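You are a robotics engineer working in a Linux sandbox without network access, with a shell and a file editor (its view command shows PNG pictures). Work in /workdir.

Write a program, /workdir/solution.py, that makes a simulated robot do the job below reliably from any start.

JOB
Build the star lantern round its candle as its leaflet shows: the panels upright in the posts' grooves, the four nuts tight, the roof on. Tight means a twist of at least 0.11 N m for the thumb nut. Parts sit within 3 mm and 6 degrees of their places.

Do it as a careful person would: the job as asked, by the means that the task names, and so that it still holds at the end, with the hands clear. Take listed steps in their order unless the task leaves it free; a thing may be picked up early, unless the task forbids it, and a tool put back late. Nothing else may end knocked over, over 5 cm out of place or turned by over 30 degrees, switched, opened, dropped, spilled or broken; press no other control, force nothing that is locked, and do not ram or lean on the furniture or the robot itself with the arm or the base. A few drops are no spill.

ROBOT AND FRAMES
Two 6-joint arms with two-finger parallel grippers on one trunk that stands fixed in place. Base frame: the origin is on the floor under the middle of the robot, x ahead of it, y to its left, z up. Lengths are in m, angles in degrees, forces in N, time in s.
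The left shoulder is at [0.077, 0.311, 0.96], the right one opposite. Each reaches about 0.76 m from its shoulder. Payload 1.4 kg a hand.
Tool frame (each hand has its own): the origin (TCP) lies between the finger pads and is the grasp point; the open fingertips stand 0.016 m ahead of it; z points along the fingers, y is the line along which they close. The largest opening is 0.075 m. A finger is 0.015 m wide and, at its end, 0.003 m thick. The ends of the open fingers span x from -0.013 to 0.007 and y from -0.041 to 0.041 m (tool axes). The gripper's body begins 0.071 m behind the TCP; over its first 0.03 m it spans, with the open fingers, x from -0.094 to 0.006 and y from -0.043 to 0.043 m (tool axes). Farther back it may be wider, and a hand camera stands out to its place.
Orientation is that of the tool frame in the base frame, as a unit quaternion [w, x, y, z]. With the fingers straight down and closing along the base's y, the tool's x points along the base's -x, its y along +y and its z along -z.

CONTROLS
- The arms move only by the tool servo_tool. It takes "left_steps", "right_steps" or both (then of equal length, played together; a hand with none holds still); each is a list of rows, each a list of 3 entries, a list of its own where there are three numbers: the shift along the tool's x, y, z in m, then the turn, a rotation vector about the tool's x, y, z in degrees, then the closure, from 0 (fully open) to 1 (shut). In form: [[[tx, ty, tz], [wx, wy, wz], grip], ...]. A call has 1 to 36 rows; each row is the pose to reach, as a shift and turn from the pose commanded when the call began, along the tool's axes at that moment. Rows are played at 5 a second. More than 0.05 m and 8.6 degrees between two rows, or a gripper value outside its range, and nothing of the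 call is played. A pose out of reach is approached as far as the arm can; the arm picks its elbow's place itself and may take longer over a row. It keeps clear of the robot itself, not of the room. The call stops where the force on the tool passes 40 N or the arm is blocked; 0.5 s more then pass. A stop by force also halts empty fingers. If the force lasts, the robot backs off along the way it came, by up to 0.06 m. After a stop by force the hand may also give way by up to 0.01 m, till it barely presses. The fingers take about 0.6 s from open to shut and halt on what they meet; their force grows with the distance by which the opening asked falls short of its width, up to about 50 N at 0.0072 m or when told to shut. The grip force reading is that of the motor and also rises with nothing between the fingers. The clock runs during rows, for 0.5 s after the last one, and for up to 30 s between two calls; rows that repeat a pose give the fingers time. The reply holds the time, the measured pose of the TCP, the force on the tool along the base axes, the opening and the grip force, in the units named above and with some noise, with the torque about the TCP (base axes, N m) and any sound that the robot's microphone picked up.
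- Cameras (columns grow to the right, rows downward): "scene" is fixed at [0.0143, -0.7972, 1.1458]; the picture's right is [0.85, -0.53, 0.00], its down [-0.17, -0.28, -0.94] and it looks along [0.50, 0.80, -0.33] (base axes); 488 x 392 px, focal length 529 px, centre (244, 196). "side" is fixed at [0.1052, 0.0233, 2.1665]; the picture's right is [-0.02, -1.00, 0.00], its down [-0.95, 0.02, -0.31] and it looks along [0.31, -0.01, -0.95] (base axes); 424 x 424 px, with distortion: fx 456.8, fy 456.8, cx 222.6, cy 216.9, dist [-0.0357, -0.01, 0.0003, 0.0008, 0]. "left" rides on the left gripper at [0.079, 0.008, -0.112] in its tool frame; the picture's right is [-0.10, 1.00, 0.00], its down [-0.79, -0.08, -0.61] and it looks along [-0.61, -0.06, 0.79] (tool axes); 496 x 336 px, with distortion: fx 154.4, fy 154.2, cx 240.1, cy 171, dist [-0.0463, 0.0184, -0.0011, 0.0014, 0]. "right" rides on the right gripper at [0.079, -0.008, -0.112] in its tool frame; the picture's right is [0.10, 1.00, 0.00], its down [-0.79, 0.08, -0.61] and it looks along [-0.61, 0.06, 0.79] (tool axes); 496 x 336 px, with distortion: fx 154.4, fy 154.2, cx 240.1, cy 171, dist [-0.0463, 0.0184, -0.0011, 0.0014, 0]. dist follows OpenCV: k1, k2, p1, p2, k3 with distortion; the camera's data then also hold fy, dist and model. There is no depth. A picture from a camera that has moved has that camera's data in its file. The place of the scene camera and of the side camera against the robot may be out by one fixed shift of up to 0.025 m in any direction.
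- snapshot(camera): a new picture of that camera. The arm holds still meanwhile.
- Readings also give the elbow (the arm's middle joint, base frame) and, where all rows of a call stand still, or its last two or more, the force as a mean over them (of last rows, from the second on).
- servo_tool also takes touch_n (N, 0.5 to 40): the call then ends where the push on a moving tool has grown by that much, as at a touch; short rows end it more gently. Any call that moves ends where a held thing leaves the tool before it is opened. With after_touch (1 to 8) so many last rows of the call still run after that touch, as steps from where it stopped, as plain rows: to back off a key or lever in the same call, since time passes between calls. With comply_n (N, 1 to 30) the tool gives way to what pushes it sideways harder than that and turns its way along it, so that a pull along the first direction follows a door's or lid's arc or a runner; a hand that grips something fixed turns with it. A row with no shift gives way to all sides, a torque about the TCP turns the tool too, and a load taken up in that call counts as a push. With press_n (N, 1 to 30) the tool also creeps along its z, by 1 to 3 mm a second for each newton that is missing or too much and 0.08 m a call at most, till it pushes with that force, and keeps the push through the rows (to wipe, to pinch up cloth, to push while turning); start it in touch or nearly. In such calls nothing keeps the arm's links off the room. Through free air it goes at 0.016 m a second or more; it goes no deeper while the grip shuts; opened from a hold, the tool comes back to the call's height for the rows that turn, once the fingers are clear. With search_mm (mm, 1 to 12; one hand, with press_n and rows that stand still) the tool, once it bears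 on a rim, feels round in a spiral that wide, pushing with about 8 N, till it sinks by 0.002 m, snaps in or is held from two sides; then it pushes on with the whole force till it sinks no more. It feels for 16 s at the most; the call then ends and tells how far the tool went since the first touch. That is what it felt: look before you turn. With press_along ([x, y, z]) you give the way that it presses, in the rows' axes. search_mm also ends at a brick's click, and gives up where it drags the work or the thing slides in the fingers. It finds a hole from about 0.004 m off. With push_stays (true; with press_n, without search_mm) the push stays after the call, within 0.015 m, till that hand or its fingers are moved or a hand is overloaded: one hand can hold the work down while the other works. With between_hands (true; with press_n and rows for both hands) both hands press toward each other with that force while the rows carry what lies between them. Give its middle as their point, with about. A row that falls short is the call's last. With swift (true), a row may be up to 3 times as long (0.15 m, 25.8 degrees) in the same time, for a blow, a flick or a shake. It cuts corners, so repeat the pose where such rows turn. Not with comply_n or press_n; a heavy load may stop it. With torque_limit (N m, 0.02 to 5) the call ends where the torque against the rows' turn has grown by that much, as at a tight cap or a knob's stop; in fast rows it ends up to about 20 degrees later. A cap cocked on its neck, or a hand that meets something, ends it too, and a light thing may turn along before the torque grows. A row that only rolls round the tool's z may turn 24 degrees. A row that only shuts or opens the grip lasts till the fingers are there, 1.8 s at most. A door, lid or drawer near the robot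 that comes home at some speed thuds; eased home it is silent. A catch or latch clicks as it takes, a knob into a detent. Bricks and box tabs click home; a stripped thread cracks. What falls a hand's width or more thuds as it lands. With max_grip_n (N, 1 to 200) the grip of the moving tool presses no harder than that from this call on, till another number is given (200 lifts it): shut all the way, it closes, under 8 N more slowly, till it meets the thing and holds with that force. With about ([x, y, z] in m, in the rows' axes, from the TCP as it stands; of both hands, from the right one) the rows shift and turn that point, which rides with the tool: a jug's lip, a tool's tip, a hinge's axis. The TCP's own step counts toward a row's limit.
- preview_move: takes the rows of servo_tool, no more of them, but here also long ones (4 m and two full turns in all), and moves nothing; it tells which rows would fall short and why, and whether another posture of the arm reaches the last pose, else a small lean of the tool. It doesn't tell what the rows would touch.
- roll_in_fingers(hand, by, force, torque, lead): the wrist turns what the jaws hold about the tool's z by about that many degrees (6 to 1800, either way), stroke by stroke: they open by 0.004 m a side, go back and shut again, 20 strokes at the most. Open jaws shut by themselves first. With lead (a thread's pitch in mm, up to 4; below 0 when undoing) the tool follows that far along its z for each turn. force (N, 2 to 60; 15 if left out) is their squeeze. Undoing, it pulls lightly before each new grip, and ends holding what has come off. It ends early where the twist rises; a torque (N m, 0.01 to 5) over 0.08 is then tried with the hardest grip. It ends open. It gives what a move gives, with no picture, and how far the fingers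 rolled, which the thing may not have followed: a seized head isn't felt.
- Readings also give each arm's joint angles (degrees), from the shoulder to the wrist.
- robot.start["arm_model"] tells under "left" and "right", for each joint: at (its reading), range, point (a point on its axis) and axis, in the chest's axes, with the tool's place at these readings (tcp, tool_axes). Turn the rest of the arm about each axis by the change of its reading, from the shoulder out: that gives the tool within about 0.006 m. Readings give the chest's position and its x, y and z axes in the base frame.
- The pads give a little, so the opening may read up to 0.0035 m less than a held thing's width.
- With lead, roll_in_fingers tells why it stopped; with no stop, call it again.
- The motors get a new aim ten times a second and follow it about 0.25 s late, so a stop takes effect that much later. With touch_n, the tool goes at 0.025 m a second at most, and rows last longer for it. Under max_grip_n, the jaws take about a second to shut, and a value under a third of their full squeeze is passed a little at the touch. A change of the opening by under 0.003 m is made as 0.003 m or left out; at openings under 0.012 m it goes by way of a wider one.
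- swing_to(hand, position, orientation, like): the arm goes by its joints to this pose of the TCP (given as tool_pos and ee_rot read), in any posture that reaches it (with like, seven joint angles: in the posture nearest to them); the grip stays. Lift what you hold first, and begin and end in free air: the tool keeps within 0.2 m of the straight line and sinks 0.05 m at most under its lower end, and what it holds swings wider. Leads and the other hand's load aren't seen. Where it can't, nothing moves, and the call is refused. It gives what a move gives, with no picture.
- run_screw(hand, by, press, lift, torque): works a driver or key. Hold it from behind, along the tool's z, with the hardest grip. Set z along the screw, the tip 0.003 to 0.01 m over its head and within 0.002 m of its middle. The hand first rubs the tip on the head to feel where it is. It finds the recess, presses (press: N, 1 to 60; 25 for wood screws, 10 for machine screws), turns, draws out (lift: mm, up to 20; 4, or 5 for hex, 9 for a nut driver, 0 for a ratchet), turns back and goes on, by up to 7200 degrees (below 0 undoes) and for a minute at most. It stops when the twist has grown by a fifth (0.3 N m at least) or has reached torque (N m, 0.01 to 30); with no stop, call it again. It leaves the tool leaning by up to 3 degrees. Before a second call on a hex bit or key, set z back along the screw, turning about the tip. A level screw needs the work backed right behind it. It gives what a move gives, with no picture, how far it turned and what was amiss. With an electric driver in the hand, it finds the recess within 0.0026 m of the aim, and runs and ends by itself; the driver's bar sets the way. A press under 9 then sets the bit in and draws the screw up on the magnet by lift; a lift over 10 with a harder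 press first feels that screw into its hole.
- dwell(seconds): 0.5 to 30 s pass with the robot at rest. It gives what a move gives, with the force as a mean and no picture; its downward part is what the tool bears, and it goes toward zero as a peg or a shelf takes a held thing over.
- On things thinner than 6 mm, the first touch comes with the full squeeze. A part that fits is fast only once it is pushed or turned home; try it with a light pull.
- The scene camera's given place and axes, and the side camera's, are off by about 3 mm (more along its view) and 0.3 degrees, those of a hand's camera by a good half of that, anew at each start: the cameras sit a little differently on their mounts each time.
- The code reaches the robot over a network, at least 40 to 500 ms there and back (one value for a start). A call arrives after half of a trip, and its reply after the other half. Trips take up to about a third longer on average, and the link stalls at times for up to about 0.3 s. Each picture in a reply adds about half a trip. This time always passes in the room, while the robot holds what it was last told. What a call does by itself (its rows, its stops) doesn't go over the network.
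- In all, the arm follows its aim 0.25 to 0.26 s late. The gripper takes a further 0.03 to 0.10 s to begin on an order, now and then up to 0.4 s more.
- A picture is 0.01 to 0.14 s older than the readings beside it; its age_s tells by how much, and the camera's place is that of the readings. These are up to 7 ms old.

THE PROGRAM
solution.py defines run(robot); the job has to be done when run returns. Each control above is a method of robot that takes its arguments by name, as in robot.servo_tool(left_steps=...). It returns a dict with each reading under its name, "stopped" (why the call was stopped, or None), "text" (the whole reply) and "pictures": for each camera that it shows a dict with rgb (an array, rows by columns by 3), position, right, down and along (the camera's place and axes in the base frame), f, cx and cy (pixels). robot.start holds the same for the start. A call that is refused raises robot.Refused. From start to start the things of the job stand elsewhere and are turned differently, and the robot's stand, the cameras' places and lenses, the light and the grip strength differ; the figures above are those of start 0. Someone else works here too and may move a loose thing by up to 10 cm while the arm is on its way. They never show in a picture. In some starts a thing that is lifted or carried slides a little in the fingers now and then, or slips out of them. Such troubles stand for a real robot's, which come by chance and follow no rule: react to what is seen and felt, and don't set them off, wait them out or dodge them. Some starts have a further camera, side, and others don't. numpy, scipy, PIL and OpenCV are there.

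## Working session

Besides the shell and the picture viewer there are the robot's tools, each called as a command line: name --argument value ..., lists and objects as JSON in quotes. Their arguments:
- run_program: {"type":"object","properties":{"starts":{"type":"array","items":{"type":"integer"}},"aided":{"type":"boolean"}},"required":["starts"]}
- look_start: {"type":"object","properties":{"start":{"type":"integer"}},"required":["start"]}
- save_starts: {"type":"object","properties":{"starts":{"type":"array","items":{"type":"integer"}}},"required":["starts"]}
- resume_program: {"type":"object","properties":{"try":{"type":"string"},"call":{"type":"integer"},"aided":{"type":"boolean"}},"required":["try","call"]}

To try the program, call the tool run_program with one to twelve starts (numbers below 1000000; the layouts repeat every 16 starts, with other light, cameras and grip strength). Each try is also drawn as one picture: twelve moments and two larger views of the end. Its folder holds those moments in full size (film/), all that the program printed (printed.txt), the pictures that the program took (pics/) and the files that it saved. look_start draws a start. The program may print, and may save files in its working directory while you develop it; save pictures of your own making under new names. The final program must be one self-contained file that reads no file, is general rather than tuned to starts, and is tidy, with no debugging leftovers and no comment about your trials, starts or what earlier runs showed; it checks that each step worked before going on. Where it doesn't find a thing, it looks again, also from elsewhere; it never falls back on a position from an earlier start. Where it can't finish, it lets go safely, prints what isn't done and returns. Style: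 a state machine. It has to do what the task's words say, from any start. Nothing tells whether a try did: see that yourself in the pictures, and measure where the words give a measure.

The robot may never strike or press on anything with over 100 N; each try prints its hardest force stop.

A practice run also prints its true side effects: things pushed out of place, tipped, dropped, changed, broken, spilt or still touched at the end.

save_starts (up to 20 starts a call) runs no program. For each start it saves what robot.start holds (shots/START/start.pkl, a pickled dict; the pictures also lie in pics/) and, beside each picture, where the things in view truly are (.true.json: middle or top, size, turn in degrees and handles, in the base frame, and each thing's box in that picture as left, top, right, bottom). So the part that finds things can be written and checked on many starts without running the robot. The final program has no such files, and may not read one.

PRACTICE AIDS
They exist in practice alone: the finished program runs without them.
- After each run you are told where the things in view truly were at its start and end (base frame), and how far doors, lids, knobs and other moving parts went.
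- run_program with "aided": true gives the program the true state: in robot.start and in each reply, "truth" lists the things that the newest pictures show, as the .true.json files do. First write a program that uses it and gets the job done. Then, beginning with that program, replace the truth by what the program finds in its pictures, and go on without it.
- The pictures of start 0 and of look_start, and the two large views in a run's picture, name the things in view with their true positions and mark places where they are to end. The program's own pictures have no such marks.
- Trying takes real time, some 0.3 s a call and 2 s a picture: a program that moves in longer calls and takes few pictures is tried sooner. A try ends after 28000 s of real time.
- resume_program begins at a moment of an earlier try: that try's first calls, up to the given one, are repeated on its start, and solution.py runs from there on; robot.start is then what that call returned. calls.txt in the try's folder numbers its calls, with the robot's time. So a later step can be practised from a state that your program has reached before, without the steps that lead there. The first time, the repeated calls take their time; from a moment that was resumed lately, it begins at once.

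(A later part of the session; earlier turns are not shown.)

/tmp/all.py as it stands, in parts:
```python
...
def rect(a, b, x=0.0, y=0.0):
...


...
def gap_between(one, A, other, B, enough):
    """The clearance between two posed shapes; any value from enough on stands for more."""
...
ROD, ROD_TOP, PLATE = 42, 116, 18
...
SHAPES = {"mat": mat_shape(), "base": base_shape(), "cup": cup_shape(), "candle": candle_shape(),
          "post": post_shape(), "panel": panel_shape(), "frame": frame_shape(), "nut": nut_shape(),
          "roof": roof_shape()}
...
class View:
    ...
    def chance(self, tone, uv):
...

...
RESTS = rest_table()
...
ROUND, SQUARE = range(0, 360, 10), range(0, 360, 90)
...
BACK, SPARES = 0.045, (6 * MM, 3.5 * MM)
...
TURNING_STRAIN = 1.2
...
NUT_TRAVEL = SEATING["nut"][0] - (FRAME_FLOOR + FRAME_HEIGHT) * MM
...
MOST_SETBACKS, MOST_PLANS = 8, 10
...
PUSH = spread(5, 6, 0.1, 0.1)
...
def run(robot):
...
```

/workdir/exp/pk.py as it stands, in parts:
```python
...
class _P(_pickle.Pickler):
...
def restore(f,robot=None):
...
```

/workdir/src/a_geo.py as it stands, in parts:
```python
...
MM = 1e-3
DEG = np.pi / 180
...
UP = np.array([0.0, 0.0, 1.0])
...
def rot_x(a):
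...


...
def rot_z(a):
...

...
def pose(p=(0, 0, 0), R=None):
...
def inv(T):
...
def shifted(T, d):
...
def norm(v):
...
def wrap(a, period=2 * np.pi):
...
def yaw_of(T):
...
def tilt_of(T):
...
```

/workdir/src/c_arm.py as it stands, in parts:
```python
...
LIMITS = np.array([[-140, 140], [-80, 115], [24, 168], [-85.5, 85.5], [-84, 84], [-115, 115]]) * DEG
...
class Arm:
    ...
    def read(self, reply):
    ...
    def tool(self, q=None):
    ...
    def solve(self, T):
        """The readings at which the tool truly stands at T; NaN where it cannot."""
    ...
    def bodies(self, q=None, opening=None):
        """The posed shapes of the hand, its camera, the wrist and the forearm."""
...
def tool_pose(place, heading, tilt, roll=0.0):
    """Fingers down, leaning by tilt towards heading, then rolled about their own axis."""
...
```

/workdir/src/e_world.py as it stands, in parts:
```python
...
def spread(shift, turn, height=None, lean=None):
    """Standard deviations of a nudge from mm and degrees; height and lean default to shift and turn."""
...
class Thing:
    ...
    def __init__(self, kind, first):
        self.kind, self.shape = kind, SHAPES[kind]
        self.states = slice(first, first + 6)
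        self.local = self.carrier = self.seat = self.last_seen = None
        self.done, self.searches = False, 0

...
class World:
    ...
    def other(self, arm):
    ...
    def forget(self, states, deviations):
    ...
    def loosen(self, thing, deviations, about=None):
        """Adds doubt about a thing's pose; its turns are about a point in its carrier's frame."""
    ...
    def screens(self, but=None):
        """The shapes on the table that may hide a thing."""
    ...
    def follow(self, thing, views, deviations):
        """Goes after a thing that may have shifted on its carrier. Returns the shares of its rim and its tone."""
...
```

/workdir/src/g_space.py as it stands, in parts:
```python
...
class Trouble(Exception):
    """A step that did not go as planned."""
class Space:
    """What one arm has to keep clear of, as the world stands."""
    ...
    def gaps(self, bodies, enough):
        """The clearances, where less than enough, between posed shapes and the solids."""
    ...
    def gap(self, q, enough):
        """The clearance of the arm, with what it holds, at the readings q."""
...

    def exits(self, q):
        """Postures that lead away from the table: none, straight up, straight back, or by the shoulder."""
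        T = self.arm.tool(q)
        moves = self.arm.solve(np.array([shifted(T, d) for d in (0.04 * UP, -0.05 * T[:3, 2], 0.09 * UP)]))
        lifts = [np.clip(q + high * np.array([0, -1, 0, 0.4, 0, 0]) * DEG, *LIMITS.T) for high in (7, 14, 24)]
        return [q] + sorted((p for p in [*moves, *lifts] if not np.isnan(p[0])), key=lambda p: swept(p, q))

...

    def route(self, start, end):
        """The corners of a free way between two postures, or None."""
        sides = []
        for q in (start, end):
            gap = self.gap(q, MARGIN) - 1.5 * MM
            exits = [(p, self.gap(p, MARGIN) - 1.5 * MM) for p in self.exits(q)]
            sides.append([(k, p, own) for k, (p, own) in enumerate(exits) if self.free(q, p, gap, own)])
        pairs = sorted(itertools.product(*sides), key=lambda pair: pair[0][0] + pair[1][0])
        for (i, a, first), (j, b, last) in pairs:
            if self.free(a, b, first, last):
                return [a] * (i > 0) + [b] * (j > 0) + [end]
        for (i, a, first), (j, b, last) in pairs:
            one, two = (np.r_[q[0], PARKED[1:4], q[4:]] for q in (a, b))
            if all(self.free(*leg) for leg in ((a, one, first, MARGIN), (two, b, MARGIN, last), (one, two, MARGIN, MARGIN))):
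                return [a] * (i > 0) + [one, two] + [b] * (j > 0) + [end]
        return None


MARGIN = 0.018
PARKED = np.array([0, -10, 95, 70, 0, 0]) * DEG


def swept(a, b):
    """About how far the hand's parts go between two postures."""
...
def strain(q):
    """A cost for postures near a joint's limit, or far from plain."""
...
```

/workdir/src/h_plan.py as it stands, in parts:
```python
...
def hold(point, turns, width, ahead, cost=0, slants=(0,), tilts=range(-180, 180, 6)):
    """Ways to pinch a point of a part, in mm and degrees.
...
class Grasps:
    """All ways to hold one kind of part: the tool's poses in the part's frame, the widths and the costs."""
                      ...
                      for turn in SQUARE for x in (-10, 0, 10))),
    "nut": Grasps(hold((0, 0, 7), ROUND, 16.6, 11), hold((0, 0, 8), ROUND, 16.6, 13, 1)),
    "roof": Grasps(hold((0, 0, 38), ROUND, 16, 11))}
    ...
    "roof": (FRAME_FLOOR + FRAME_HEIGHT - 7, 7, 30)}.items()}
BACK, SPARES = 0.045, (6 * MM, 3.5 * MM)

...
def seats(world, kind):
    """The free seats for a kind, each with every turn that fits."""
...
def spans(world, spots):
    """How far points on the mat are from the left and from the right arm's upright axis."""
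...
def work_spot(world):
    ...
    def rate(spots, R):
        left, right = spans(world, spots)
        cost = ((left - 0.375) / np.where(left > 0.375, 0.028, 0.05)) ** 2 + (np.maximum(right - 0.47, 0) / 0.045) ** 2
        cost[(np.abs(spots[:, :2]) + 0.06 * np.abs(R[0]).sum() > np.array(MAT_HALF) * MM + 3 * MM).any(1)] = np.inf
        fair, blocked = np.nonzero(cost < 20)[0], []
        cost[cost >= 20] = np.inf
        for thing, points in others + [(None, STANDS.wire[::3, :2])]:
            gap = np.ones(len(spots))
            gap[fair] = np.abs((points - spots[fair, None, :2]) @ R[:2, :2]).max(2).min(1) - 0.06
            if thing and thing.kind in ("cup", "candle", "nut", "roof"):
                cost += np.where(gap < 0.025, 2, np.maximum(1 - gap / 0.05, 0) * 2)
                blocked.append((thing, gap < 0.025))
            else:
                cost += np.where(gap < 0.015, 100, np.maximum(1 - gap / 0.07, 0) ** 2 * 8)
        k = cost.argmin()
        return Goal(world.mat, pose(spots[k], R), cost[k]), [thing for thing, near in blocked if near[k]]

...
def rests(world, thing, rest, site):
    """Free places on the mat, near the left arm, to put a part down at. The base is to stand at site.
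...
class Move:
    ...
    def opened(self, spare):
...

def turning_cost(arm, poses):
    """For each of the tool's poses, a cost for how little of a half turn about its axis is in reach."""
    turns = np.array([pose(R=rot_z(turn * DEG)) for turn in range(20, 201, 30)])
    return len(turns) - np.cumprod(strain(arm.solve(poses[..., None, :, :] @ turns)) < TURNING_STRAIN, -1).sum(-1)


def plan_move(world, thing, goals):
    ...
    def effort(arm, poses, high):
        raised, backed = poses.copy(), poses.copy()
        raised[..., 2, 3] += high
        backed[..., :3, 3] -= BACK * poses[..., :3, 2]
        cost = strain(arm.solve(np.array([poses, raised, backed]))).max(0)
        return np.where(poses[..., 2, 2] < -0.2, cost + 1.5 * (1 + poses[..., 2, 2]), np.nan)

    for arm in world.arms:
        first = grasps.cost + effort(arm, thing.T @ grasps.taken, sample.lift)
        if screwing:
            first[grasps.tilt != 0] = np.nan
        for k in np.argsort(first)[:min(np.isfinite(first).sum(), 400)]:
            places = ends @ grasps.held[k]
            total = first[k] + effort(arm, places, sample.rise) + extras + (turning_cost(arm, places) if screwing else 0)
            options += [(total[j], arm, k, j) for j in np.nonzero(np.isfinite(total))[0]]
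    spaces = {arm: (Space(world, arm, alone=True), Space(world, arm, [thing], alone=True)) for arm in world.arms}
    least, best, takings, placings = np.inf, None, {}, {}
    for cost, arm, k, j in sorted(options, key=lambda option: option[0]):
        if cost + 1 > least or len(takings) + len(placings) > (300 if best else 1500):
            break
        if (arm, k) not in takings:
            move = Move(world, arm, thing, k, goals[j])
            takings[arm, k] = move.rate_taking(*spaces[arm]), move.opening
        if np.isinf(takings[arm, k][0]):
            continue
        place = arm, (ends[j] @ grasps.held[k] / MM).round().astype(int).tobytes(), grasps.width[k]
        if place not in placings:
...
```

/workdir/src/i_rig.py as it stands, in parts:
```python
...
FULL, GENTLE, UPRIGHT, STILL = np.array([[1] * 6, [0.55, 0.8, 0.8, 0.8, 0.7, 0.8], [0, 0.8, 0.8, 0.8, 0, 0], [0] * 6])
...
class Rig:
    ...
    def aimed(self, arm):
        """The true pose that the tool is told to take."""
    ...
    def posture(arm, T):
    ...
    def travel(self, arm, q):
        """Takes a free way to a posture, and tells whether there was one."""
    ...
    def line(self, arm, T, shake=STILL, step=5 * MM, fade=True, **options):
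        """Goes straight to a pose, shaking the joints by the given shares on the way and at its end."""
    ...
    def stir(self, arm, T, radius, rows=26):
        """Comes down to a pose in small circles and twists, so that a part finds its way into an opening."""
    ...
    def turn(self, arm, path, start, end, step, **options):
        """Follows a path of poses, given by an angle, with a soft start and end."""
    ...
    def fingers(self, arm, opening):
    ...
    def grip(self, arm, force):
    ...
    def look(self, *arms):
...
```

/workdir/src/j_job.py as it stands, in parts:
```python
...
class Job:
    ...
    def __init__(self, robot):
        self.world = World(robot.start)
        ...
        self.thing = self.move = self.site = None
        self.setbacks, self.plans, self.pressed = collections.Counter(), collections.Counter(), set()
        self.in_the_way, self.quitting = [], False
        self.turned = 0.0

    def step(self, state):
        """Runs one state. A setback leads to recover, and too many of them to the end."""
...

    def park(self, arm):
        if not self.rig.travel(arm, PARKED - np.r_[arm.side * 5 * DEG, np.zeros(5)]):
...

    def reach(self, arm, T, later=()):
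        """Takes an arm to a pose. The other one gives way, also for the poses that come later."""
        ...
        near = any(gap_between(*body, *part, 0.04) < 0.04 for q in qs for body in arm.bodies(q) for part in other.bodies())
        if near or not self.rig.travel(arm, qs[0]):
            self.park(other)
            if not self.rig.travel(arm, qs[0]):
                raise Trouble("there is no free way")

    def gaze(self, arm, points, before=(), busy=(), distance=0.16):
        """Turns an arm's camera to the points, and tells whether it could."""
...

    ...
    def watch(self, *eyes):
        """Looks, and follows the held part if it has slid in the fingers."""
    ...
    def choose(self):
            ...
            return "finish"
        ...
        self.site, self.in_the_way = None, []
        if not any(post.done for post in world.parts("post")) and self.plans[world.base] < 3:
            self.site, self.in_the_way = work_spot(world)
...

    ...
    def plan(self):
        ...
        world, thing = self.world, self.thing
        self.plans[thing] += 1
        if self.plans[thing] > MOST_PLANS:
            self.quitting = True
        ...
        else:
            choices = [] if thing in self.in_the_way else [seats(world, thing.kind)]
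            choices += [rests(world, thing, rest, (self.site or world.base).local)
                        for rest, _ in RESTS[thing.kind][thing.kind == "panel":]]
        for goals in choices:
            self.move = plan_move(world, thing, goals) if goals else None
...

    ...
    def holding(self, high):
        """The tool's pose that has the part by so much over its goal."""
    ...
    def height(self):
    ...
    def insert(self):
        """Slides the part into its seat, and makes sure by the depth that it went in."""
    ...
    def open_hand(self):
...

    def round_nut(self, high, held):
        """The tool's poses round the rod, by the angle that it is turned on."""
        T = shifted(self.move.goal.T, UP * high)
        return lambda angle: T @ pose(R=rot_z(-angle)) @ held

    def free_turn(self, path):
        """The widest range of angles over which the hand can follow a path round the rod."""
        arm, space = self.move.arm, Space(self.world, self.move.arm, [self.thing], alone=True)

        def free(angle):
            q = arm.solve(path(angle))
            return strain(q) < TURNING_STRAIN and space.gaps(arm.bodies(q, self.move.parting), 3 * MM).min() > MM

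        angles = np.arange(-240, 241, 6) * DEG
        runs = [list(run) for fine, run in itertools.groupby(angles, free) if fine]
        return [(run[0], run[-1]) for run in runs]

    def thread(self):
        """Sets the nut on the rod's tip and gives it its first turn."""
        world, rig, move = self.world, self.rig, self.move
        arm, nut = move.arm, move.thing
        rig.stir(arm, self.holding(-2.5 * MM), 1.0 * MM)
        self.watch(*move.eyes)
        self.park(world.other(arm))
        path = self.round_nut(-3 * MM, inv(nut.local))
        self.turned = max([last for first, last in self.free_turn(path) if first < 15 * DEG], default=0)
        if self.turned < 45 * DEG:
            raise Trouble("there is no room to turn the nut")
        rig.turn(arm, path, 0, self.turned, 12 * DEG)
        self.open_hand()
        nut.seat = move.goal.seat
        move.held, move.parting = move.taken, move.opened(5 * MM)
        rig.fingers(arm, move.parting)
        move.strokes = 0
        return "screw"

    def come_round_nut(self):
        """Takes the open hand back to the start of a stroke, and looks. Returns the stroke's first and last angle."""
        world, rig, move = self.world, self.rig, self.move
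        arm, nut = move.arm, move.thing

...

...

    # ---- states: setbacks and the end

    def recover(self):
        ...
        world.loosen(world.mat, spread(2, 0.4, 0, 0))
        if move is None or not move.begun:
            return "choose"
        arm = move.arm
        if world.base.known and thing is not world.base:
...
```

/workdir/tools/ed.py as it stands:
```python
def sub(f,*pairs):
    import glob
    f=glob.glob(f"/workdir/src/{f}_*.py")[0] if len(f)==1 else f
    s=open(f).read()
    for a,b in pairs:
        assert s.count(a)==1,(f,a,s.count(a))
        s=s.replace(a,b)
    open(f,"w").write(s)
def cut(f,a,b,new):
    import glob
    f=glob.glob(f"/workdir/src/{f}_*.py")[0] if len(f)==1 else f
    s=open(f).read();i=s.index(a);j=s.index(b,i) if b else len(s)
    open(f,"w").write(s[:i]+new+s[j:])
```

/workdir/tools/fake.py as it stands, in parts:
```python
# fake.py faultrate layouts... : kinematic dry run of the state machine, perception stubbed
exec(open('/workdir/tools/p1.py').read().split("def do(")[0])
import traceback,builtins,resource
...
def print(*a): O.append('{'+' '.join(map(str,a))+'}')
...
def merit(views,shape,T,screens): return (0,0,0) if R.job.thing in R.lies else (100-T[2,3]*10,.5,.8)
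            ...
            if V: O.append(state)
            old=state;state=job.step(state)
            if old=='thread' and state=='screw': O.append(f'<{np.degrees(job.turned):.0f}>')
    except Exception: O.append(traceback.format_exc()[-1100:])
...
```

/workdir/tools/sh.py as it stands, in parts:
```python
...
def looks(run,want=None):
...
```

View /workdir/start0/pics/000_scene.png

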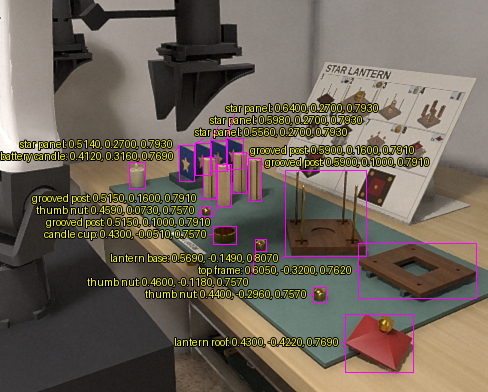

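```bash
cd /workdir && cp -r src /tmp/src_s4 && cat > /tmp/e1.py <<'EOF'
import sys;sys.path.insert(0,'/workdir/tools')
from ed import sub,cut
sub('h',("""        cost[(np.abs(spots[:, :2]) + 0.06""","""        rods = np.c_[rect(ROD, ROD), np.zeros(4)] * MM @ R.T
        farthest = np.max([np.min(spans(world, spots + rod), axis=0) for rod in rods], axis=0)
        cost += (np.maximum(farthest - 0.443, 0) / 0.006) ** 2
        cost[(np.abs(spots[:, :2]) + 0.06"""),
("""        if screwing:
            first[grasps.tilt != 0] = np.nan
""","""        if screwing:
            first[grasps.tilt != 0] = np.nan
        for R in thing.shunned:
            first += 3 * (np.einsum("nij,ij->n", thing.T[:3, :3] @ grasps.taken[:, :3, :3], R) > 2.85)
"""))
sub('e',("self.done, self.searches = False, 0","self.done, self.searches, self.shunned = False, 0, []"))
sub('j',("""        if near or not self.rig.travel(arm, qs[0]):
            self.park(other)
            if not self.rig.travel(arm, qs[0]):
                raise Trouble("there is no free way")
""","""        if not near and self.rig.travel(arm, qs[0]):
            return
        for each in (other, arm):
            self.park(each)
            if self.rig.travel(arm, qs[0]):
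                return
        raise Trouble("there is no free way")
"""),
("""        self.turned = 0.0
""",""),
("""        if move is None or not move.begun:
            return "choose"
""","""        if move and thing.known and thing.seat is None and not thing.held:
            thing.shunned.append((thing.T @ move.taken)[:3, :3])
        if move is None or not move.begun:
            return "choose"
"""))
cut('j',"    def round_nut(","    # ---- states: setbacks",'''    def round_nut(self, high, held):
        """The tool's poses round the rod, by the hand's roll from its middle; a growing roll does the nut up."""
        T = shifted(self.move.goal.T, UP * high)
        heading = np.arctan2(*(T[:3, 3] - self.move.arm.shoulder[:3, 3])[1::-1])
        middle = yaw_of(tool_pose(T[:3, 3], heading, 0) @ inv(T @ held))
        return lambda roll: T @ pose(R=rot_z(middle - roll)) @ held

    def roll_on(self, path):
        return yaw_of(path(0) @ inv(self.rig.aimed(self.move.arm)))

    def free_rolls(self, path):
        """The ranges of roll over which the hand can follow a path round the rod, widest first."""
        arm, space = self.move.arm, Space(self.world, self.move.arm, [self.thing], alone=True)

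        def free(roll):
            q = arm.solve(path(roll))
            return strain(q) < TURNING_STRAIN and space.gaps(arm.bodies(q, self.move.parting), 3 * MM).min() > MM

        runs = [list(run) for fine, run in itertools.groupby(np.arange(-132, 133, 6) * DEG, free) if fine]
        runs = [(run[0], run[-1]) for run in sorted(runs, key=len, reverse=True) if run[-1] - run[0] > 40 * DEG]
        if not runs:
            raise Trouble("there is no room to turn the nut")
        return runs

    def thread(self):
        """Sets the nut on the rod's tip and gives it its first turn."""
        world, rig, move = self.world, self.rig, self.move
        arm, nut = move.arm, move.thing
        rig.stir(arm, self.holding(-2.5 * MM), 1.0 * MM)
        self.watch(*move.eyes)
        self.park(world.other(arm))
        path = self.round_nut(-3 * MM, inv(nut.local))
        now = self.roll_on(path)
        last = max([last for first, last in self.free_rolls(path) if first < now + 15 * DEG], default=now)
        if last - now < 40 * DEG:
            raise Trouble("there is no room to start the nut")
        rig.turn(arm, path, now, last, 12 * DEG)
        self.open_hand()
        nut.seat = move.goal.seat
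        move.held, move.parting = move.taken, move.opened(5 * MM)
        rig.fingers(arm, move.parting)
        move.strokes = 0
        return "screw"

    def come_round_nut(self):
        """Takes the open hand back to the start of a stroke, and looks. Returns the stroke's path and its ends."""
        world, rig, move = self.world, self.rig, self.move
        arm, nut = move.arm, move.thing

        def path():
            return self.round_nut(1 * MM - NUT_TRAVEL, move.held)

        (first, last), now = self.free_rolls(path())[0], self.roll_on(path())
        if norm((path()(now) - arm.tool())[:3, 3]) < 0.015 and first - 15 * DEG < now < last + 15 * DEG:
            rig.turn(arm, path(), now, first, 22 * DEG)
        else:
            rig.fingers(arm, move.parting)
            self.reach(arm, shifted(path()(first), 0.03 * UP), [path()(roll) for roll in np.linspace(first, last, 5)])
            rig.look(arm)
            rig.line(arm, path()(first), GENTLE)
        world.loosen(world.base, spread(1.5, 1.5, 0, 0))
        nut.local = shifted(move.goal.local, UP * self.height())
        world.forget(nut.states, spread(0.3, 0, 1, 0.5))
        views = rig.look(arm)
        world.follow(world.base, views, PUSH)
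        if sum(merit(views, nut.shape, nut.T, world.screens(nut))[1:]) < 0.45:
            raise Trouble("the nut is not on its rod")
        if norm((path()(first) - arm.tool())[:2, 3]) > 2 * MM:
            rig.line(arm, path()(first), GENTLE)
        return path(), first, last

    def screw(self):
        """One stroke with a light grip, which slips before the lantern would turn along."""
        rig, move = self.rig, self.move
        path, first, last = self.come_round_nut()
        if self.height() < 0.8 * MM - NUT_TRAVEL and move.strokes_down > 1:
            return "tighten"
        move.strokes_down += self.height() < 0.8 * MM - NUT_TRAVEL
        move.strokes += 1
        if move.strokes > 45:
            raise Trouble("the nut does not run down")
        rig.grip(move.arm, 9)
        with contextlib.suppress(Stopped):
            rig.turn(move.arm, path, first, last, 14 * DEG, torque_limit=0.08)
        self.open_hand()
        return "screw"

    def tighten(self):
        self.thing.done = True
        return "release"

''')
sub('/workdir/tools/fake.py',("""            if old=='thread' and state=='screw': O.append(f'<{np.degrees(job.turned):.0f}>')""",
"""            if old=='thread' and state=='screw': a,b=job.free_rolls(job.round_nut(MM-NUT_TRAVEL,job.move.held))[0];O.append(f'<{np.degrees(b-a):.0f}>')
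            if old=='release' and m.thing is w.base: O.append(f'@{w.base.T[0,3]*1e3:.0f},{w.base.T[1,3]*1e3:.0f},{np.degrees(wrap(yaw_of(w.base.T),np.pi/2)):.0f}')"""))
EOF
python /tmp/e1.py && export OMP_NUM_THREADS=1 OPENBLAS_NUM_THREADS=1 && (timeout 560 python tools/fake.py 0 0 1 2 3 4 5 6 7 > /tmp/fa.txt 2>&1 & timeout 560 python tools/fake.py 0 8 9 10 11 12 13 14 15 > /tmp/fb.txt 2>&1; wait; cat /tmp/fa.txt /tmp/fb.txt)
```

```text
0 nut~L(0/0) base~R(10/10) @415,124,-0 cup0L(18/18) cand0L(6/6) post0L(6/6) post1L(12/12) post3L(24/24) post2L(24/24) pane0L(0/0) pane3L(7/6)s3 pane2L(18/18)E34 pane1L(30/30)E35 fram0R(24/24) nut1L(0/0) <228> nut~R(0/0) nut0L(0/0) <228> nut~R(0/0) nut3L(0/0) <228> nut~R(0/0) nut2L(0/0) <228> roof0R(17/30) {the lantern is built} | t=1596 n=688 cpu=72 mem=211
1 base~L(10/10) @418,139,2 cup0L(18/18) cand0L(6/6) post0L(0/0) post1L(0/0) post3L(18/18) post2L(18/18) pane0L(0/0) pane2L(12/12) pane3L(31/30)s6 pane1L(30/30)E35 fram0R(24/24) nut3L(0/0) <228> nut0L(0/0) <228> nut1L(0/0) <228> nut2L(0/0) <228> roof0R(30/30) {the lantern is built} | t=1412 n=603 cpu=38 mem=211
2 base~L(0/0) @365,18,0 cup0L(18/18) cand~L(37/54) cand0L(6/6) post3L(0/0) post0L(6/6) post2L(12/12) post1L(18/18) pane2L(6/6) pane3L(6/6) pane0L(12/12) pane1L(13/12)s6 fram0R(0/0) nut0L(0/0) <228> nut3R(0/0) <228> nut1R(0/0) <228> nut~R(6/6) {setback in carry: there is no free way} {setback in carry: there is no free way} {setback in carry: there is no free way} nut~R(6/6) {setback in carry: there is no free way} {setback in carry: there is no free way} {setback in carry: there is no free way} nut~R(6/6) {setback in carry: there is no free way} {setback in carry: there is no free way} {setback in carry: there is no free way} {not done: 1 nut, 1 roof} | t=1435 n=622 cpu=77 mem=213
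3 cup~L(24/0) base~L(10/10) {setback in carry: the left arm finds no way back} {setback in carry: the left arm finds no way back} {setback in carry: the left arm finds no way back} @522,17,-17 base~L(10/10) {setback in carry: the left arm finds no way back} {setback in carry: the left arm finds no way back} {setback in carry: the left arm finds no way back} @522,17,-17 base~L(10/10) {setback in carry: the left arm finds no way back} {setback in carry: the left arm finds no way back} {setback in carry: the left arm finds no way back} @522,17,-17 {not done: 1 cup, 1 candle, 4 post, 4 panel, 1 frame, 4 nut, 1 roof} | t=198 n=97 cpu=21 mem=213
4 cand~L(0/0) base~L(0/0) @411,127,0 cup0L(18/18) cand0L(6/6) post1L(0/0) post2L(0/0) post0L(18/18) post3L(18/18) pane1L(0/0) pane3L(12/12) pane0L(25/24)s6 pane2L(30/30)E35 fram0R(24/24) nut2L(0/0) <228> nut~L(12/12) nut0L(0/0) <228> nut~R(0/0) nut1L(0/0) <228> nut~L(24/24) nut3L(0/0) <228> roof0R(30/30) {the lantern is built} | t=1589 n=686 cpu=72 mem=216
5 cup~L(0/0) cand~L(0/0) nut~L(17/18) base~L(0/0) @415,136,0 cup0L(18/18) cand0L(6/6) post0L(0/0) post1L(0/0) post3L(18/18) post2L(18/18) pane0L(0/0) pane2L(12/12) pane3L(31/30)s6 pane1L(30/30)E35 fram0R(24/24) nut1L(0/0) <228> nut0L(0/0) <228> nut3L(0/0) <228> nut~R(0/0) nut2L(0/0) <228> roof0L(30/30) {the lantern is built} | t=1598 n=688 cpu=57 mem=216
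6 cand~L(0/0) base~L(20/20) @415,138,0 cup0L(18/18) cand0L(6/6) post1L(0/0) post2L(6/6) post0L(18/18) post3L(24/24) pane1L(0/0) pane0L(7/6)s3 pane3L(18/18)E34 pane2L(30/30)E35 fram0R(24/24) nut0L(0/0) <228> nut1L(0/0) <228> nut~R(0/0) nut2L(0/0) <228> nut~R(0/0) nut3L(0/0) <228> roof0R(30/30) {the lantern is built} | t=1532 n=667 cpu=50 mem=216
7 cand~L(0/0) nut~L(0/0) base~L(10/10) @380,79,-16 cup0L(18/18) cand0L(6/6) post2L(0/0) post3L(0/0) post1L(12/12) post0L(18/18) pane2L(0/0) pane1L(6/6) pane3L(7/6)s3 pane0L(24/24)E35 fram0R(6/6) nut1L(0/0) <228> nut2L(0/0) <228> nut3R(0/0) <228> nut0R(0/0) <48> roof0R(18/18) {the lantern is built} | t=1459 n=645 cpu=44 mem=216
8 base~R(0/0) @357,22,0 cup0L(9/18) cand0R(6/6) post1L(0/0) post2R(12/12) post0L(18/18) post3L(24/24) pane0L(6/6) pane1L(6/6) pane2L(12/12) pane3L(19/18)s6 fram0R(0/0) nut2R(0/0) <228> nut3R(0/0) <228> nut1R(0/0) <228> nut~R(0/0) {setback in carry: there is no free way} {setback in carry: there is no free way} {setback in carry: there is no free way} nut~R(0/0) {setback in carry: there is no free way} {setback in carry: there is no free way} {setback in carry: there is no free way} nut~R(0/0) nut0L(0/0) <228> roof0R(6/6) {the lantern is built} | t=1526 n=672 cpu=57 mem=226
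/workdir/tools/fake.py:70: RuntimeWarning: invalid value encountered in arccos
  O.append(f'{m.thing.kind[:4]}{"~" if m.goal.seat is None else m.goal.seat}{m.arm.name[0].upper()}({np.degrees(np.arccos(-P[2,2])):.0f}/{np.degrees(np.arccos(-Q[2,2])):.0f})'+(f's{sl:.0f}' if sl>1 else '')+(f'E{m.stop*1e3:.0f}' if m.stop else ''))
9 base~L(0/0) @412,120,-1 cup0L(18/18) cand0L(6/6) post1L(6/6) post2L(12/12) post0L(24/24) post3L(24/24) pane1L(0/0) pane0L(7/6)s3 pane3L(18/18)E34 pane2L(30/30)E35 fram0R(18/18) nut0L(0/0) <228> nut2R(0/0) {setback in thread: there is no room to turn the nut} {setback in thread: there is no room to turn the nut} {setback in thread: there is no room to turn the nut} nut2R(0/0) {setback in thread: there is no room to turn the nut} {setback in thread: there is no room to turn the nut} {setback in thread: there is no room to turn the nut} nut2R(0/0) {setback in thread: there is no room to turn the nut} {setback in thread: there is no room to turn the nut} {setback in thread: there is no room to turn the nut} nut2R(0/0) {setback in thread: there is no room to turn the nut} {setback in thread: there is no room to turn the nut} {setback in thread: there is no room to turn the nut} nut2R(nan/0) {setback in thread: there is no room to turn the nut} {setback in thread: there is no room to turn the nut} {setback in thread: there is no room to turn the nut} nut2R(0/0) {setback in thread: there is no room to turn the nut} {setback in thread: there is no room to turn the nut} {setback in thread: there is no room to turn the nut} nut2R(0/0) {setback in thread: there is no room to turn the nut} {setback in thread: there is no room to turn the nut} {setback in thread: there is no room to turn the nut} {not done: 3 nut, 1 roof} | t=1665 n=746 cpu=45 mem=226
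10 cup~L(0/0) cand~L(0/0) base~L(10/10) @409,128,1 cup0L(18/18) cand0L(6/6) post0L(0/0) post3L(0/0) post~L(18/18) post1L(6/6) post2L(18/18) pane0L(0/0) pane3L(0/0) pane2L(13/12)s6 pane1L(30/30)E35 fram0R(18/18) nut0L(0/0) <228> nut1L(0/0) <228> nut~R(0/0) nut3L(0/0) <228> nut~R(0/0) nut2L(0/0) <228> roof0R(30/30) {the lantern is built} | t=1623 n=711 cpu=53 mem=226
11 cup~L(0/0) base~L(0/0) @265,12,-0 cup0L(18/18) cand0R(6/6) post3L(0/0) post2L(0/0) post1L(6/6) post0L(0/0) pane3L(0/0) pane2L(0/0) pane1L(6/6) pane0L(6/6) fram0R(0/0) nut0L(0/0) <228> nut3R(0/0) <228> nut~L(24/24) {setback in take: there is no free way} {setback in plan: no way to move the nut} nut1L(0/0) <228> {setback in plan: no way to move the nut} {setback in plan: no way to move the nut} {setback in plan: no way to move the nut} {setback in plan: no way to move the nut} {setback in plan: no way to move the nut} {setback in plan: no way to move the nut} {setback in plan: no way to move the nut} {not done: 1 nut, 1 roof} | t=1328 n=575 cpu=150 mem=226
12 base~R(0/0) @359,-7,1 cup0L(18/18) cand0L(6/6) post0L(0/0) post1L(12/12) post3L(12/12) post2L(18/18) pane0L(6/6) pane3L(6/6) pane2L(12/12) pane1L(19/18)s6 fram0R(0/0) nut0L(0/0) <228> nut1R(0/0) <228> nut2R(0/0) <228> nut3R(0/0) <48> roof0R(0/0) {the lantern is built} | t=1333 n=595 cpu=42 mem=226
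13 nut~L(0/0) nut~L(0/0) base~R(0/0) @365,62,0 cup0R(18/18) cand0L(6/6) post0L(0/0) post1L(6/6) post3L(12/12) post2L(18/18) pane0L(0/0) pane3L(0/0) pane1L(7/6)s3 pane2L(19/18)s6 fram0R(6/6) nut3L(nan/0) <228> nut1R(0/0) <228> nut2R(0/0) <60> nut0R(0/0) <42> roof0R(12/12) {the lantern is built} | t=1420 n=642 cpu=49 mem=226
14 cand~L(6/6) base~R(10/10) @407,130,0 cup0L(18/18) cand0L(6/6) post2L(6/6) post3L(12/12) post1L(24/24) post0L(24/24) pane2L(0/0) pane0L(6/6) pane1L(6/0)s6 pane3L(30/30)E35 fram0R(24/24) nut1L(0/nan) <228> nut3R(0/nan) {setback in thread: there is no room to turn the nut} {setback in thread: there is no room to turn the nut} {setback in thread: there is no room to turn the nut} nut3R(0/nan) {setback in thread: there is no room to turn the nut} {setback in thread: there is no room to turn the nut} {setback in thread: there is no room to turn the nut} nut3R(0/nan) {setback in thread: there is no room to turn the nut} {setback in thread: there is no room to turn the nut} {setback in thread: there is no room to turn the nut} nut3R(0/nan) {setback in thread: there is no room to turn the nut} {setback in thread: there is no room to turn the nut} {setback in thread: there is no room to turn the nut} nut3R(0/nan) {setback in thread: there is no room to turn the nut} {setback in thread: there is no room to turn the nut} {setback in thread: there is no room to turn the nut} nut3R(0/nan) {setback in thread: there is no room to turn the nut} {setback in thread: there is no room to turn the nut} {setback in thread: there is no room to turn the nut} nut~R(0/0) nut2L(0/nan) <228> nut~R(0/0) nut3L(0/nan) <228> nut~R(0/0) nut0L(0/nan) <228> roof0R(30/30) {the lantern is built} | t=2211 n=964 cpu=59 mem=226
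15 base~L(20/20) @419,151,1 cup0L(18/18) cand0L(6/6) post0L(0/nan) post1L(12/12) post3L(24/24) post2L(30/30) pane0L(0/0) pane3L(7/6)s3 pane2L(24/24)E35 pane1L(30/30)E35 fram0R(30/30) nut1L(0/nan) <228> nut~R(0/0) nut0L(0/nan) <228> nut~R(0/0) nut3L(0/nan) <228> nut~R(0/0) nut~L(0/0) nut~L(0/0) nut~L(0/0) nut~L(0/0) nut~L(0/0) nut~L(0/0) nut~L(0/0) nut~L(0/0) nut~L(0/0) {not done: 1 nut, 1 roof} | t=1730 n=777 cpu=81 mem=226
```

```bash
cd /workdir && cat > /tmp/e2.py <<'EOF'
import sys;sys.path.insert(0,'/workdir/tools')
from ed import sub,cut
sub('/workdir/tools/fake.py',("""            old=state;state=job.step(state)
""","""            old=state;n0=sum(job.setbacks.values());b=_io.BytesIO();r=job.rig.robot;job.rig.robot=None;_P(b,4).dump((job,state));job.rig.robot=r
            state=job.step(state)
            if sum(job.setbacks.values())>n0 and ('no ' in O[-1] or 'reach' in O[-1]):
                open(f'/tmp/fk{s}_{n0}.pkl','wb').write(b.getvalue());O.append(f'[{n0}]')
                if os.environ.get('Q'): break
"""),("np.arccos(-P[2,2])","np.arccos(min(-P[2,2],1))"),("np.arccos(-Q[2,2])","np.arccos(min(-Q[2,2],1))"))
EOF
python /tmp/e2.py && export OMP_NUM_THREADS=1 OPENBLAS_NUM_THREADS=1 && (Q=1 timeout 560 python tools/fake.py 0 2 3 > /tmp/fa.txt 2>&1 & Q=1 timeout 560 python tools/fake.py 0 8 11 > /tmp/fb.txt 2>&1; wait; cat /tmp/fa.txt /tmp/fb.txt | cut -c1-20,250-)
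cat > tools/k2.py <<'EOF'
exec(open('/workdir/tools/lib.py').read())
def names(sp,w):
    D={id(v):k for k,v in list(SHAPES.items())+[(k,v) for k,v in globals().items() if isinstance(v,Shape)]};return [D.get(id(s[0]),'arm') for s in sp.solids]
def worst(sp,w,q):
    b=sp.arm.bodies(q);b+=[(s,b[0][1]@T) for s,T in sp.load];N=names(sp,w)
    L=sorted((gap_between(s,T,x,X,.05+g)-g,n,['hand','cam','wrist','fore','load'][min(i,4)]) for i,(x,X) in enumerate(b) for n,(s,T,g) in zip(N,sp.solids))
    return ' '.join(f'{n}/{x}:{g*1e3:.0f}' for g,n,x in L[:3])
if __name__=='__main__':
  for f in sys.argv[1:]:
    job,state=restore(f'/tmp/fk{f}.pkl');w=job.world;m=job.move;a=m.arm;print('==',f,state,m.thing.kind,m.thing.middle,'->',m.goal.T[:3,3],a.name)
    T=m.thing.T@m.taken
    T=job.holding(m.rise) if state=='carry' else shifted(T,-T[:3,2]*BACK)
    sp=Space(w,a)
    for q in (a.q,job.rig.posture(a,T)):
        g=sp.gap(q,MARGIN)-1.5*MM
        for p in sp.exits(q): print(np.degrees(p).round(),worst(sp,w,p),sp.free(q,p,g,sp.gap(p,MARGIN)-1.5*MM))
        print()
EOF
python tools/k2.py 2_0 3_0 8_0 11_0
```

```text
2 base~L(0/0) @365,1ck in carry: there is no free way} [0] | t=1314 n=560 cpu=43 mem=227
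3 cup~L(24/0) base~L
8 base~R(0/0) @357,2there is no free way} [0] | t=1214 n=535 cpu=33 mem=220
11 cup~L(0/0) base~Lee way} [0] | t=1133 n=498 cpu=44 mem=220
== 2_0 carry nut [ 0.438 -0.31   0.769] -> [0.335 0.15  0.749] right
[-7. 47. 86. 51. -4. 36.] mat/load:12 mat/hand:14 roof/hand:21 True
[-7. 43. 84. 58. -4. 36.] roof/hand:38 roof/load:41 STANDS/load:43 True
[-7. 40. 86. 54. -4. 36.] roof/hand:40 roof/load:45 STANDS/load:49 True
[-7. 43. 81. 60. -3. 35.] roof/hand:42 roof/load:48 CAMERA/cam:50 True
[-7. 33. 86. 57. -4. 36.] CAMERA/cam:50 CAMERA/fore:50 CAMERA/hand:50 True
[-7. 39. 78. 67. -4. 36.] CAMERA/cam:50 CAMERA/fore:50 CAMERA/hand:50 True
[-7. 23. 86. 61. -4. 36.] CAMERA/cam:50 CAMERA/fore:50 CAMERA/hand:50 True

[  65.   67.   46.   65.    6. -100.] arm/wrist:13 mat/load:15 mat/hand:17 True
[  65.   65.   41.   72.    6. -100.] arm/wrist:-3 CAMERA/wrist:30 arm/fore:31 True
[  65.   60.   46.   68.    6. -100.] arm/wrist:1 CAMERA/wrist:14 arm/fore:30 False
[ 66.  65.  40.  74.   6. -99.] arm/wrist:-4 CAMERA/wrist:22 arm/fore:30 True
[  65.   53.   46.   71.    6. -100.] arm/wrist:7 WRIST/wrist:12 CAMERA/wrist:23 False
[  65.   43.   46.   75.    6. -100.] arm/wrist:19 WRIST/wrist:23 CAMERA/wrist:32 False

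== 3_0 carry base [0.522 0.017 0.819] -> [0.367 0.067 0.749] left
[-28.  56.  47.  66.   2.   9.] mat/load:12 post/load:13 TABLE_TOP/load:21 True
[-28.  49.  47.  69.   2.   9.] post/load:14 post/load:24 CAMERA/cam:50 True
[-28.  54.  40.  76.   2.   9.] post/load:8 post/load:22 CAMERA/cam:50 True
[-28.  58.  35.  77.   2.   9.] post/load:13 post/load:23 CAMERA/cam:50 False
[-28.  42.  47.  72.   2.   9.] post/load:32 post/load:39 CAMERA/cam:50 False
[-28.  32.  47.  76.   2.   9.] CAMERA/cam:50 CAMERA/fore:50 CAMERA/hand:50 False

[-35.  17. 111.  43.  -3. -16.] mat/load:15 TABLE_TOP/load:24 post/load:29 True
[-35.  10. 111.  45.  -3. -16.] post/load:24 post/load:40 CAMERA/cam:50 True
[-35.  14. 105.  51.  -3. -16.] post/load:29 post/load:39 CAMERA/cam:50 True
[-36.  12. 106.  53.  -3. -17.] post/load:38 post/load:38 CAMERA/cam:50 True
[-35.   3. 111.  48.  -3. -16.] post/load:24 post/load:40 CAMERA/cam:50 True
[-35.  12.  96.  63.  -3. -16.] post/load:29 post/load:39 CAMERA/cam:50 True
[-35.  -7. 111.  52.  -3. -16.] CAMERA/cam:50 CAMERA/fore:50 CAMERA/hand:50 True

== 8_0 carry nut [ 0.386 -0.347  0.769] -> [0.312 0.148 0.749] right
[ -1.  30. 116.  34.  -0. -75.] mat/load:12 mat/hand:14 TABLE_TOP/load:21 True
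[ -1.  23. 116.  37.  -0. -75.] mat/load:50 CAMERA/cam:50 CAMERA/fore:50 True
[ -1.  24. 113.  42.  -0. -75.] CAMERA/cam:50 CAMERA/fore:50 CAMERA/hand:50 True
[ -1.  23. 113.  44.  -0. -75.] CAMERA/cam:50 CAMERA/fore:50 CAMERA/hand:50 True
[ -1.  16. 116.  40.  -0. -75.] CAMERA/cam:50 CAMERA/fore:50 CAMERA/hand:50 True
[ -1.  19. 108.  53.  -0. -75.] CAMERA/cam:50 CAMERA/fore:50 CAMERA/hand:50 True
[ -1.   6. 116.  44.  -0. -75.] CAMERA/cam:50 CAMERA/fore:50 CAMERA/hand:50 True

[ 65.  66.  48.  66.  -0. -95.] mat/load:15 arm/wrist:17 PLATFORM/hand:17 True
[ 65.  64.  43.  73.  -0. -95.] arm/wrist:2 PLATFORM/hand:17 CAMERA/wrist:26 True
[ 65.  59.  48.  69.  -0. -95.] arm/wrist:3 CAMERA/wrist:15 PLATFORM/hand:27 False
[ 65.  64.  41.  75.  -0. -95.] arm/wrist:-3 CAMERA/wrist:20 PLATFORM/hand:24 True
[ 65.  52.  48.  71.  -0. -95.] arm/wrist:10 WRIST/wrist:15 CAMERA/wrist:25 False
[ 65.  42.  48.  75.  -0. -95.] arm/wrist:23 WRIST/wrist:28 CAMERA/wrist:33 False

== 11_0 take nut [ 0.186 -0.11   0.748] -> [0.265 0.15  0.749] left
[ -5. -10.  95.  70.   0.   0.] CAMERA/cam:50 CAMERA/fore:50 CAMERA/hand:50 True
[ -5. -17.  95.  73.   0.   0.] CAMERA/cam:50 CAMERA/fore:50 CAMERA/hand:50 True
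[ -5. -10.  84.  81.   0.   0.] CAMERA/cam:50 CAMERA/fore:50 CAMERA/hand:50 True
[-5. -6. 82. 79.  0.  0.] CAMERA/cam:50 CAMERA/fore:50 CAMERA/hand:50 True
[ -5. -24.  95.  76.   0.   0.] CAMERA/cam:50 CAMERA/fore:50 CAMERA/hand:50 True
[ -5. -34.  95.  80.   0.   0.] CAMERA/cam:50 CAMERA/fore:50 CAMERA/hand:50 True

[-59.  67.  49.  78.  19. -52.] arm/hand:-48 arm/wrist:-47 WRIST/wrist:-46 True
[-59.  65.  45.  85.  19. -52.] FOREARM/wrist:-58 WRIST/wrist:-49 arm/wrist:-47 True
[-59.  60.  49.  81.  19. -52.] FOREARM/wrist:-56 WRIST/wrist:-55 arm/wrist:-41 False
[-59.  53.  49.  84.  19. -52.] FOREARM/wrist:-41 WRIST/wrist:-39 WRIST/hand:-28 False
[-59.  43.  49.  86.  19. -52.] WRIST/hand:-16 FOREARM/wrist:-16 FOREARM/hand:-14 False
```

```bash
cd /workdir && cat > /tmp/e3.py <<'EOF'
import sys;sys.path.insert(0,'/workdir/tools')
from ed import sub,cut
cut('g',"    def exits(","    def free(",'''    def branches(self, root, tree):
        """Ways on from a posture: straight up or back, by the shoulder, up to parking height, then by chance."""
        T, rng = self.arm.tool(root[0][0]), np.random.default_rng(0)
        moves = self.arm.solve(np.array([shifted(T, d) for d in (0.04 * UP, -0.05 * T[:3, 2], 0.09 * UP)]))
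        lifts = [np.clip(root[0][0] + high * np.array([0, -1, 0, 0.4, 0, 0]) * DEG, *LIMITS.T) for high in (7, 14, 24)]
        for q in sorted((q for q in [*moves, *lifts] if not np.isnan(q[0])), key=lambda q: swept(q, root[0][0])):
            yield root, q
        for way, gap in tree[::-1]:
            yield (way, gap), np.r_[way[-1][0], PARKED[1:4], way[-1][4:]]
        for _ in range(60):
            way, gap = tree[rng.integers(len(tree))]
            yield (way, gap), self.arm.solve(shifted(self.arm.tool(way[-1]), rng.normal((-0.015, 0, 0.025), 0.035)))

''')
cut('g',"    def route(","MARGIN = 0.018",'''    def route(self, start, end):
        """The corners of a free way between two postures, or None. Ways grow from both ends till they meet."""
        trees = [[([q], self.gap(q, MARGIN) - 1.5 * MM)] for q in (start, end)]
        (_, first), (_, last) = trees[0][0], trees[1][0]
        if last < -4 * MM:
            return None
        if self.free(start, end, first, last):
            return [end]
        for growths in zip(*(self.branches(tree[0], tree) for tree in trees)):
            for side, ((way, before), q) in enumerate(growths):
                gap = -1 if np.isnan(q[0]) else self.gap(q, MARGIN) - 1.5 * MM
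                if gap < min(before, 0.01) or not self.free(way[-1], q, before, gap):
                    continue
                trees[side].append((way + [q], gap))
                for other, there in trees[1 - side][:7] + trees[1 - side][7:][-4:]:
                    if self.free(q, other[-1], gap, there):
                        return (way + [q] + other[::-1])[::1 - 2 * side][1:]
        return None


''')
sub('h',("""    "nut": Grasps(hold((0, 0, 7), ROUND, 16.6, 11), hold((0, 0, 8), ROUND, 16.6, 13, 1)),""",
"""    "nut": Grasps(hold((0, 0, 7), ROUND, 16.6, 11), hold((0, 0, 8), ROUND, 16.6, 13, 1),
                  hold((0, 0, 10), ROUND, 16.6, 13.5, 3), hold((0, 0, 10), ROUND, 16.6, 13.5, slants=(-20, 20), tilts=(0,))),"""),
('''    """For each of the tool's poses, a cost for how little of a half turn about its axis is in reach."""
    turns = np.array([pose(R=rot_z(turn * DEG)) for turn in range(20, 201, 30)])
    return len(turns) - np.cumprod(strain(arm.solve(poses[..., None, :, :] @ turns)) < TURNING_STRAIN, -1).sum(-1)
''','''    """For each of the tool's poses, a cost for how little of a half turn about its axis is in reach."""
    turns = np.array([pose(R=rot_z(turn * DEG)) for turn in range(20, 201, 30)])
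    reached = np.cumprod(strain(arm.solve(poses[..., None, :, :] @ turns)) < TURNING_STRAIN, -1).sum(-1)
    return np.where(reached < least, np.nan, len(turns) - reached)
'''),("def turning_cost(arm, poses):","def turning_cost(arm, poses, least):"),
("""            total = first[k] + effort(arm, places, sample.rise) + extras + (turning_cost(arm, places) if screwing else 0)
""","""            total = first[k] + effort(arm, places, sample.rise) + extras
            if screwing:
                total += turning_cost(arm, places, 5 if thing.plans < 4 else 2)
"""),
("(300 if best else 1500)","(300 if best else 2500)"),
("BACK, SPARES =","""# How far a part that could not be stood up all the way may lean when let go, and still settle on its foot.
LEANS = {"cup": 35, "candle": 15, "nut": 25, "roof": 25}
BACK, SPARES ="""))
sub('e',("self.done, self.searches, self.shunned = False, 0, []","self.done, self.searches, self.plans, self.shunned = False, 0, 0, []"))
sub('j',("""        self.setbacks, self.plans, self.pressed = collections.Counter(), collections.Counter(), set()""",
"""        self.setbacks, self.pressed = collections.Counter(), set()"""),
("self.plans[world.base] < 3","world.base.plans < 3"),
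("""        self.plans[thing] += 1
        if self.plans[thing] > MOST_PLANS:""","""        thing.plans += 1
        if thing.plans > MOST_PLANS:"""),
("""            choices = [] if thing in self.in_the_way else [seats(world, thing.kind)]
            choices += [rests(world, thing, rest, (self.site or world.base).local)
                        for rest, _ in RESTS[thing.kind][thing.kind == "panel":]]
""","""            turns = [rest for rest, _ in RESTS[thing.kind][thing.kind == "panel":]]
            if thing.kind in LEANS and tilt_of(thing.T) > 45 * DEG:
                turns.insert(1, rot_x(LEANS[thing.kind] * DEG))
            choices = itertools.chain([] if thing in self.in_the_way else [seats(world, thing.kind)],
                                      (rests(world, thing, R, (self.site or world.base).local) for R in turns))
"""))
cut('j',"    def park(","    def gaze(",'''    def park(self, arm, busy=()):
        """Takes an arm up and back; and aside, as far as it takes to keep clear of the posed shapes in busy."""
        for aside in (-5, 20, 40, 60, 80):
            q = PARKED + np.array([arm.side * aside, -0.3 * max(aside, 0), 0, 0, 0, 0]) * DEG
            if (all(gap_between(*body, *part, 0.05) >= 0.05 for body in busy for part in arm.bodies(q))
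                    and self.rig.travel(arm, q)):
                return
        raise Trouble(f"the {arm.name} arm finds no way back")

    def reach(self, arm, T, later=()):
        """Takes an arm to a pose. The other one gives way, also for the poses that come later."""
        other, qs = self.world.other(arm), [self.rig.posture(arm, each) for each in (T, *later)]
        busy = [body for q in qs for body in arm.bodies(q)]
        near = any(gap_between(*body, *part, 0.04) < 0.04 for body in busy for part in other.bodies())
        if near or not self.rig.travel(arm, qs[0]):
            self.park(other, busy + arm.bodies(np.r_[qs[0][0], PARKED[1:]]))
            if not self.rig.travel(arm, qs[0]):
                raise Trouble("there is no free way")

''')
EOF
python /tmp/e3.py && export OMP_NUM_THREADS=1 OPENBLAS_NUM_THREADS=1 && rm -f /tmp/fk*; (Q=1 timeout 570 python tools/fake.py 0 2 3 9 14 7 > /tmp/fa.txt 2>&1 & Q=1 timeout 570 python tools/fake.py 0 8 11 15 13 12 > /tmp/fb.txt 2>&1; wait; cat /tmp/fa.txt /tmp/fb.txt | sed 's/cup0.*fram/.. fram/')
```

```text
2 base~L(0/0) @365,18,0 .. fram0R(0/0) nut0L(0/0) <228> nut3R(0/0) <228> nut1R(0/0) <228> nut~R(6/6) nut2L(0/0) <228> roof0R(6/6) {the lantern is built} | t=1545 n=651 cpu=35 mem=212
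3 cup~L(24/0) base~L(10/10) @367,67,1 .. fram0R(6/6) nut0R(0/0) <228> nut2L(20/0)s20 <132> nut~R(0/0) nut3L(0/0) <228> nut~R(0/0) nut1L(0/0) <228> roof0R(12/12) {the lantern is built} | t=1532 n=667 cpu=35 mem=213
9 base~L(0/0) @412,120,-1 .. fram0R(18/18) nut0L(0/0) <228> nut1L(20/0)s20 <180> {LIMIT} nut~R(0/0) {LIMIT} nut2L(0/0) <228> nut~R(0/0) nut3L(0/0) <228> roof0R(30/30) {the lantern is built} | t=1505 n=652 cpu=32 mem=214
14 cand~L(6/6) base~R(10/10) @407,130,0 .. fram0R(24/24) nut1L(0/0) <228> nut~R(0/0) nut2L(0/0) <228> nut~R(0/0) nut3L(0/0) <228> nut~R(0/0) nut0L(0/0) <228> roof0R(30/30) {the lantern is built} | t=1593 n=691 cpu=47 mem=214
7 cand~L(0/0) nut~L(0/0) base~L(10/10) @380,79,-16 .. fram0R(6/6) nut1L(0/0) <228> nut2L(0/0) <228> nut3R(0/0) <228> nut~R(0/0) nut0L(0/0) <228> roof0R(18/18) {the lantern is built} | t=1545 n=669 cpu=42 mem=214
8 base~R(0/0) @357,22,0 .. fram0R(0/0) nut3R(0/0) <228> nut2R(0/0) <228> nut1R(0/0) <228> nut~R(0/0) nut0L(0/0) <228> roof0R(6/6) {the lantern is built} | t=1437 n=625 cpu=30 mem=224
11 cup~L(0/0) base~L(0/0) @265,12,-0 .. fram0R(0/0) nut0L(0/0) <228> nut3R(0/0) <228> nut~L(24/24) nut1L(0/0) <228> nut2L(0/0) <228> roof0R(0/0) {the lantern is built} | t=1485 n=646 cpu=36 mem=224
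15 base~L(20/20) @419,151,1 .. fram0R(30/30) nut1L(0/0) <228> nut~R(0/0) nut0L(0/0) <228> nut~R(0/0) nut3L(0/0) <228> nut~R(24/41) nut2L(5/0)s20 <108> roof0R(30/30) {the lantern is built} | t=1554 n=675 cpu=41 mem=224
13 nut~L(0/0) nut~L(0/0) base~R(0/0) @365,62,0 .. fram0R(6/6) nut3L(0/0) <228> nut1R(0/0) <228> nut~R(0/0) nut0L(0/0) <228> nut~R(0/0) nut2L(0/0) <228> roof0R(12/12) {the lantern is built} | t=1568 n=688 cpu=39 mem=224
12 base~R(0/0) @359,-7,1 .. fram0R(0/0) nut0L(0/0) <228> nut1R(0/0) <228> nut2R(0/0) <228> nut~R(0/0) nut3L(0/0) <228> roof0R(0/0) {the lantern is built} | t=1422 n=618 cpu=54 mem=224
```

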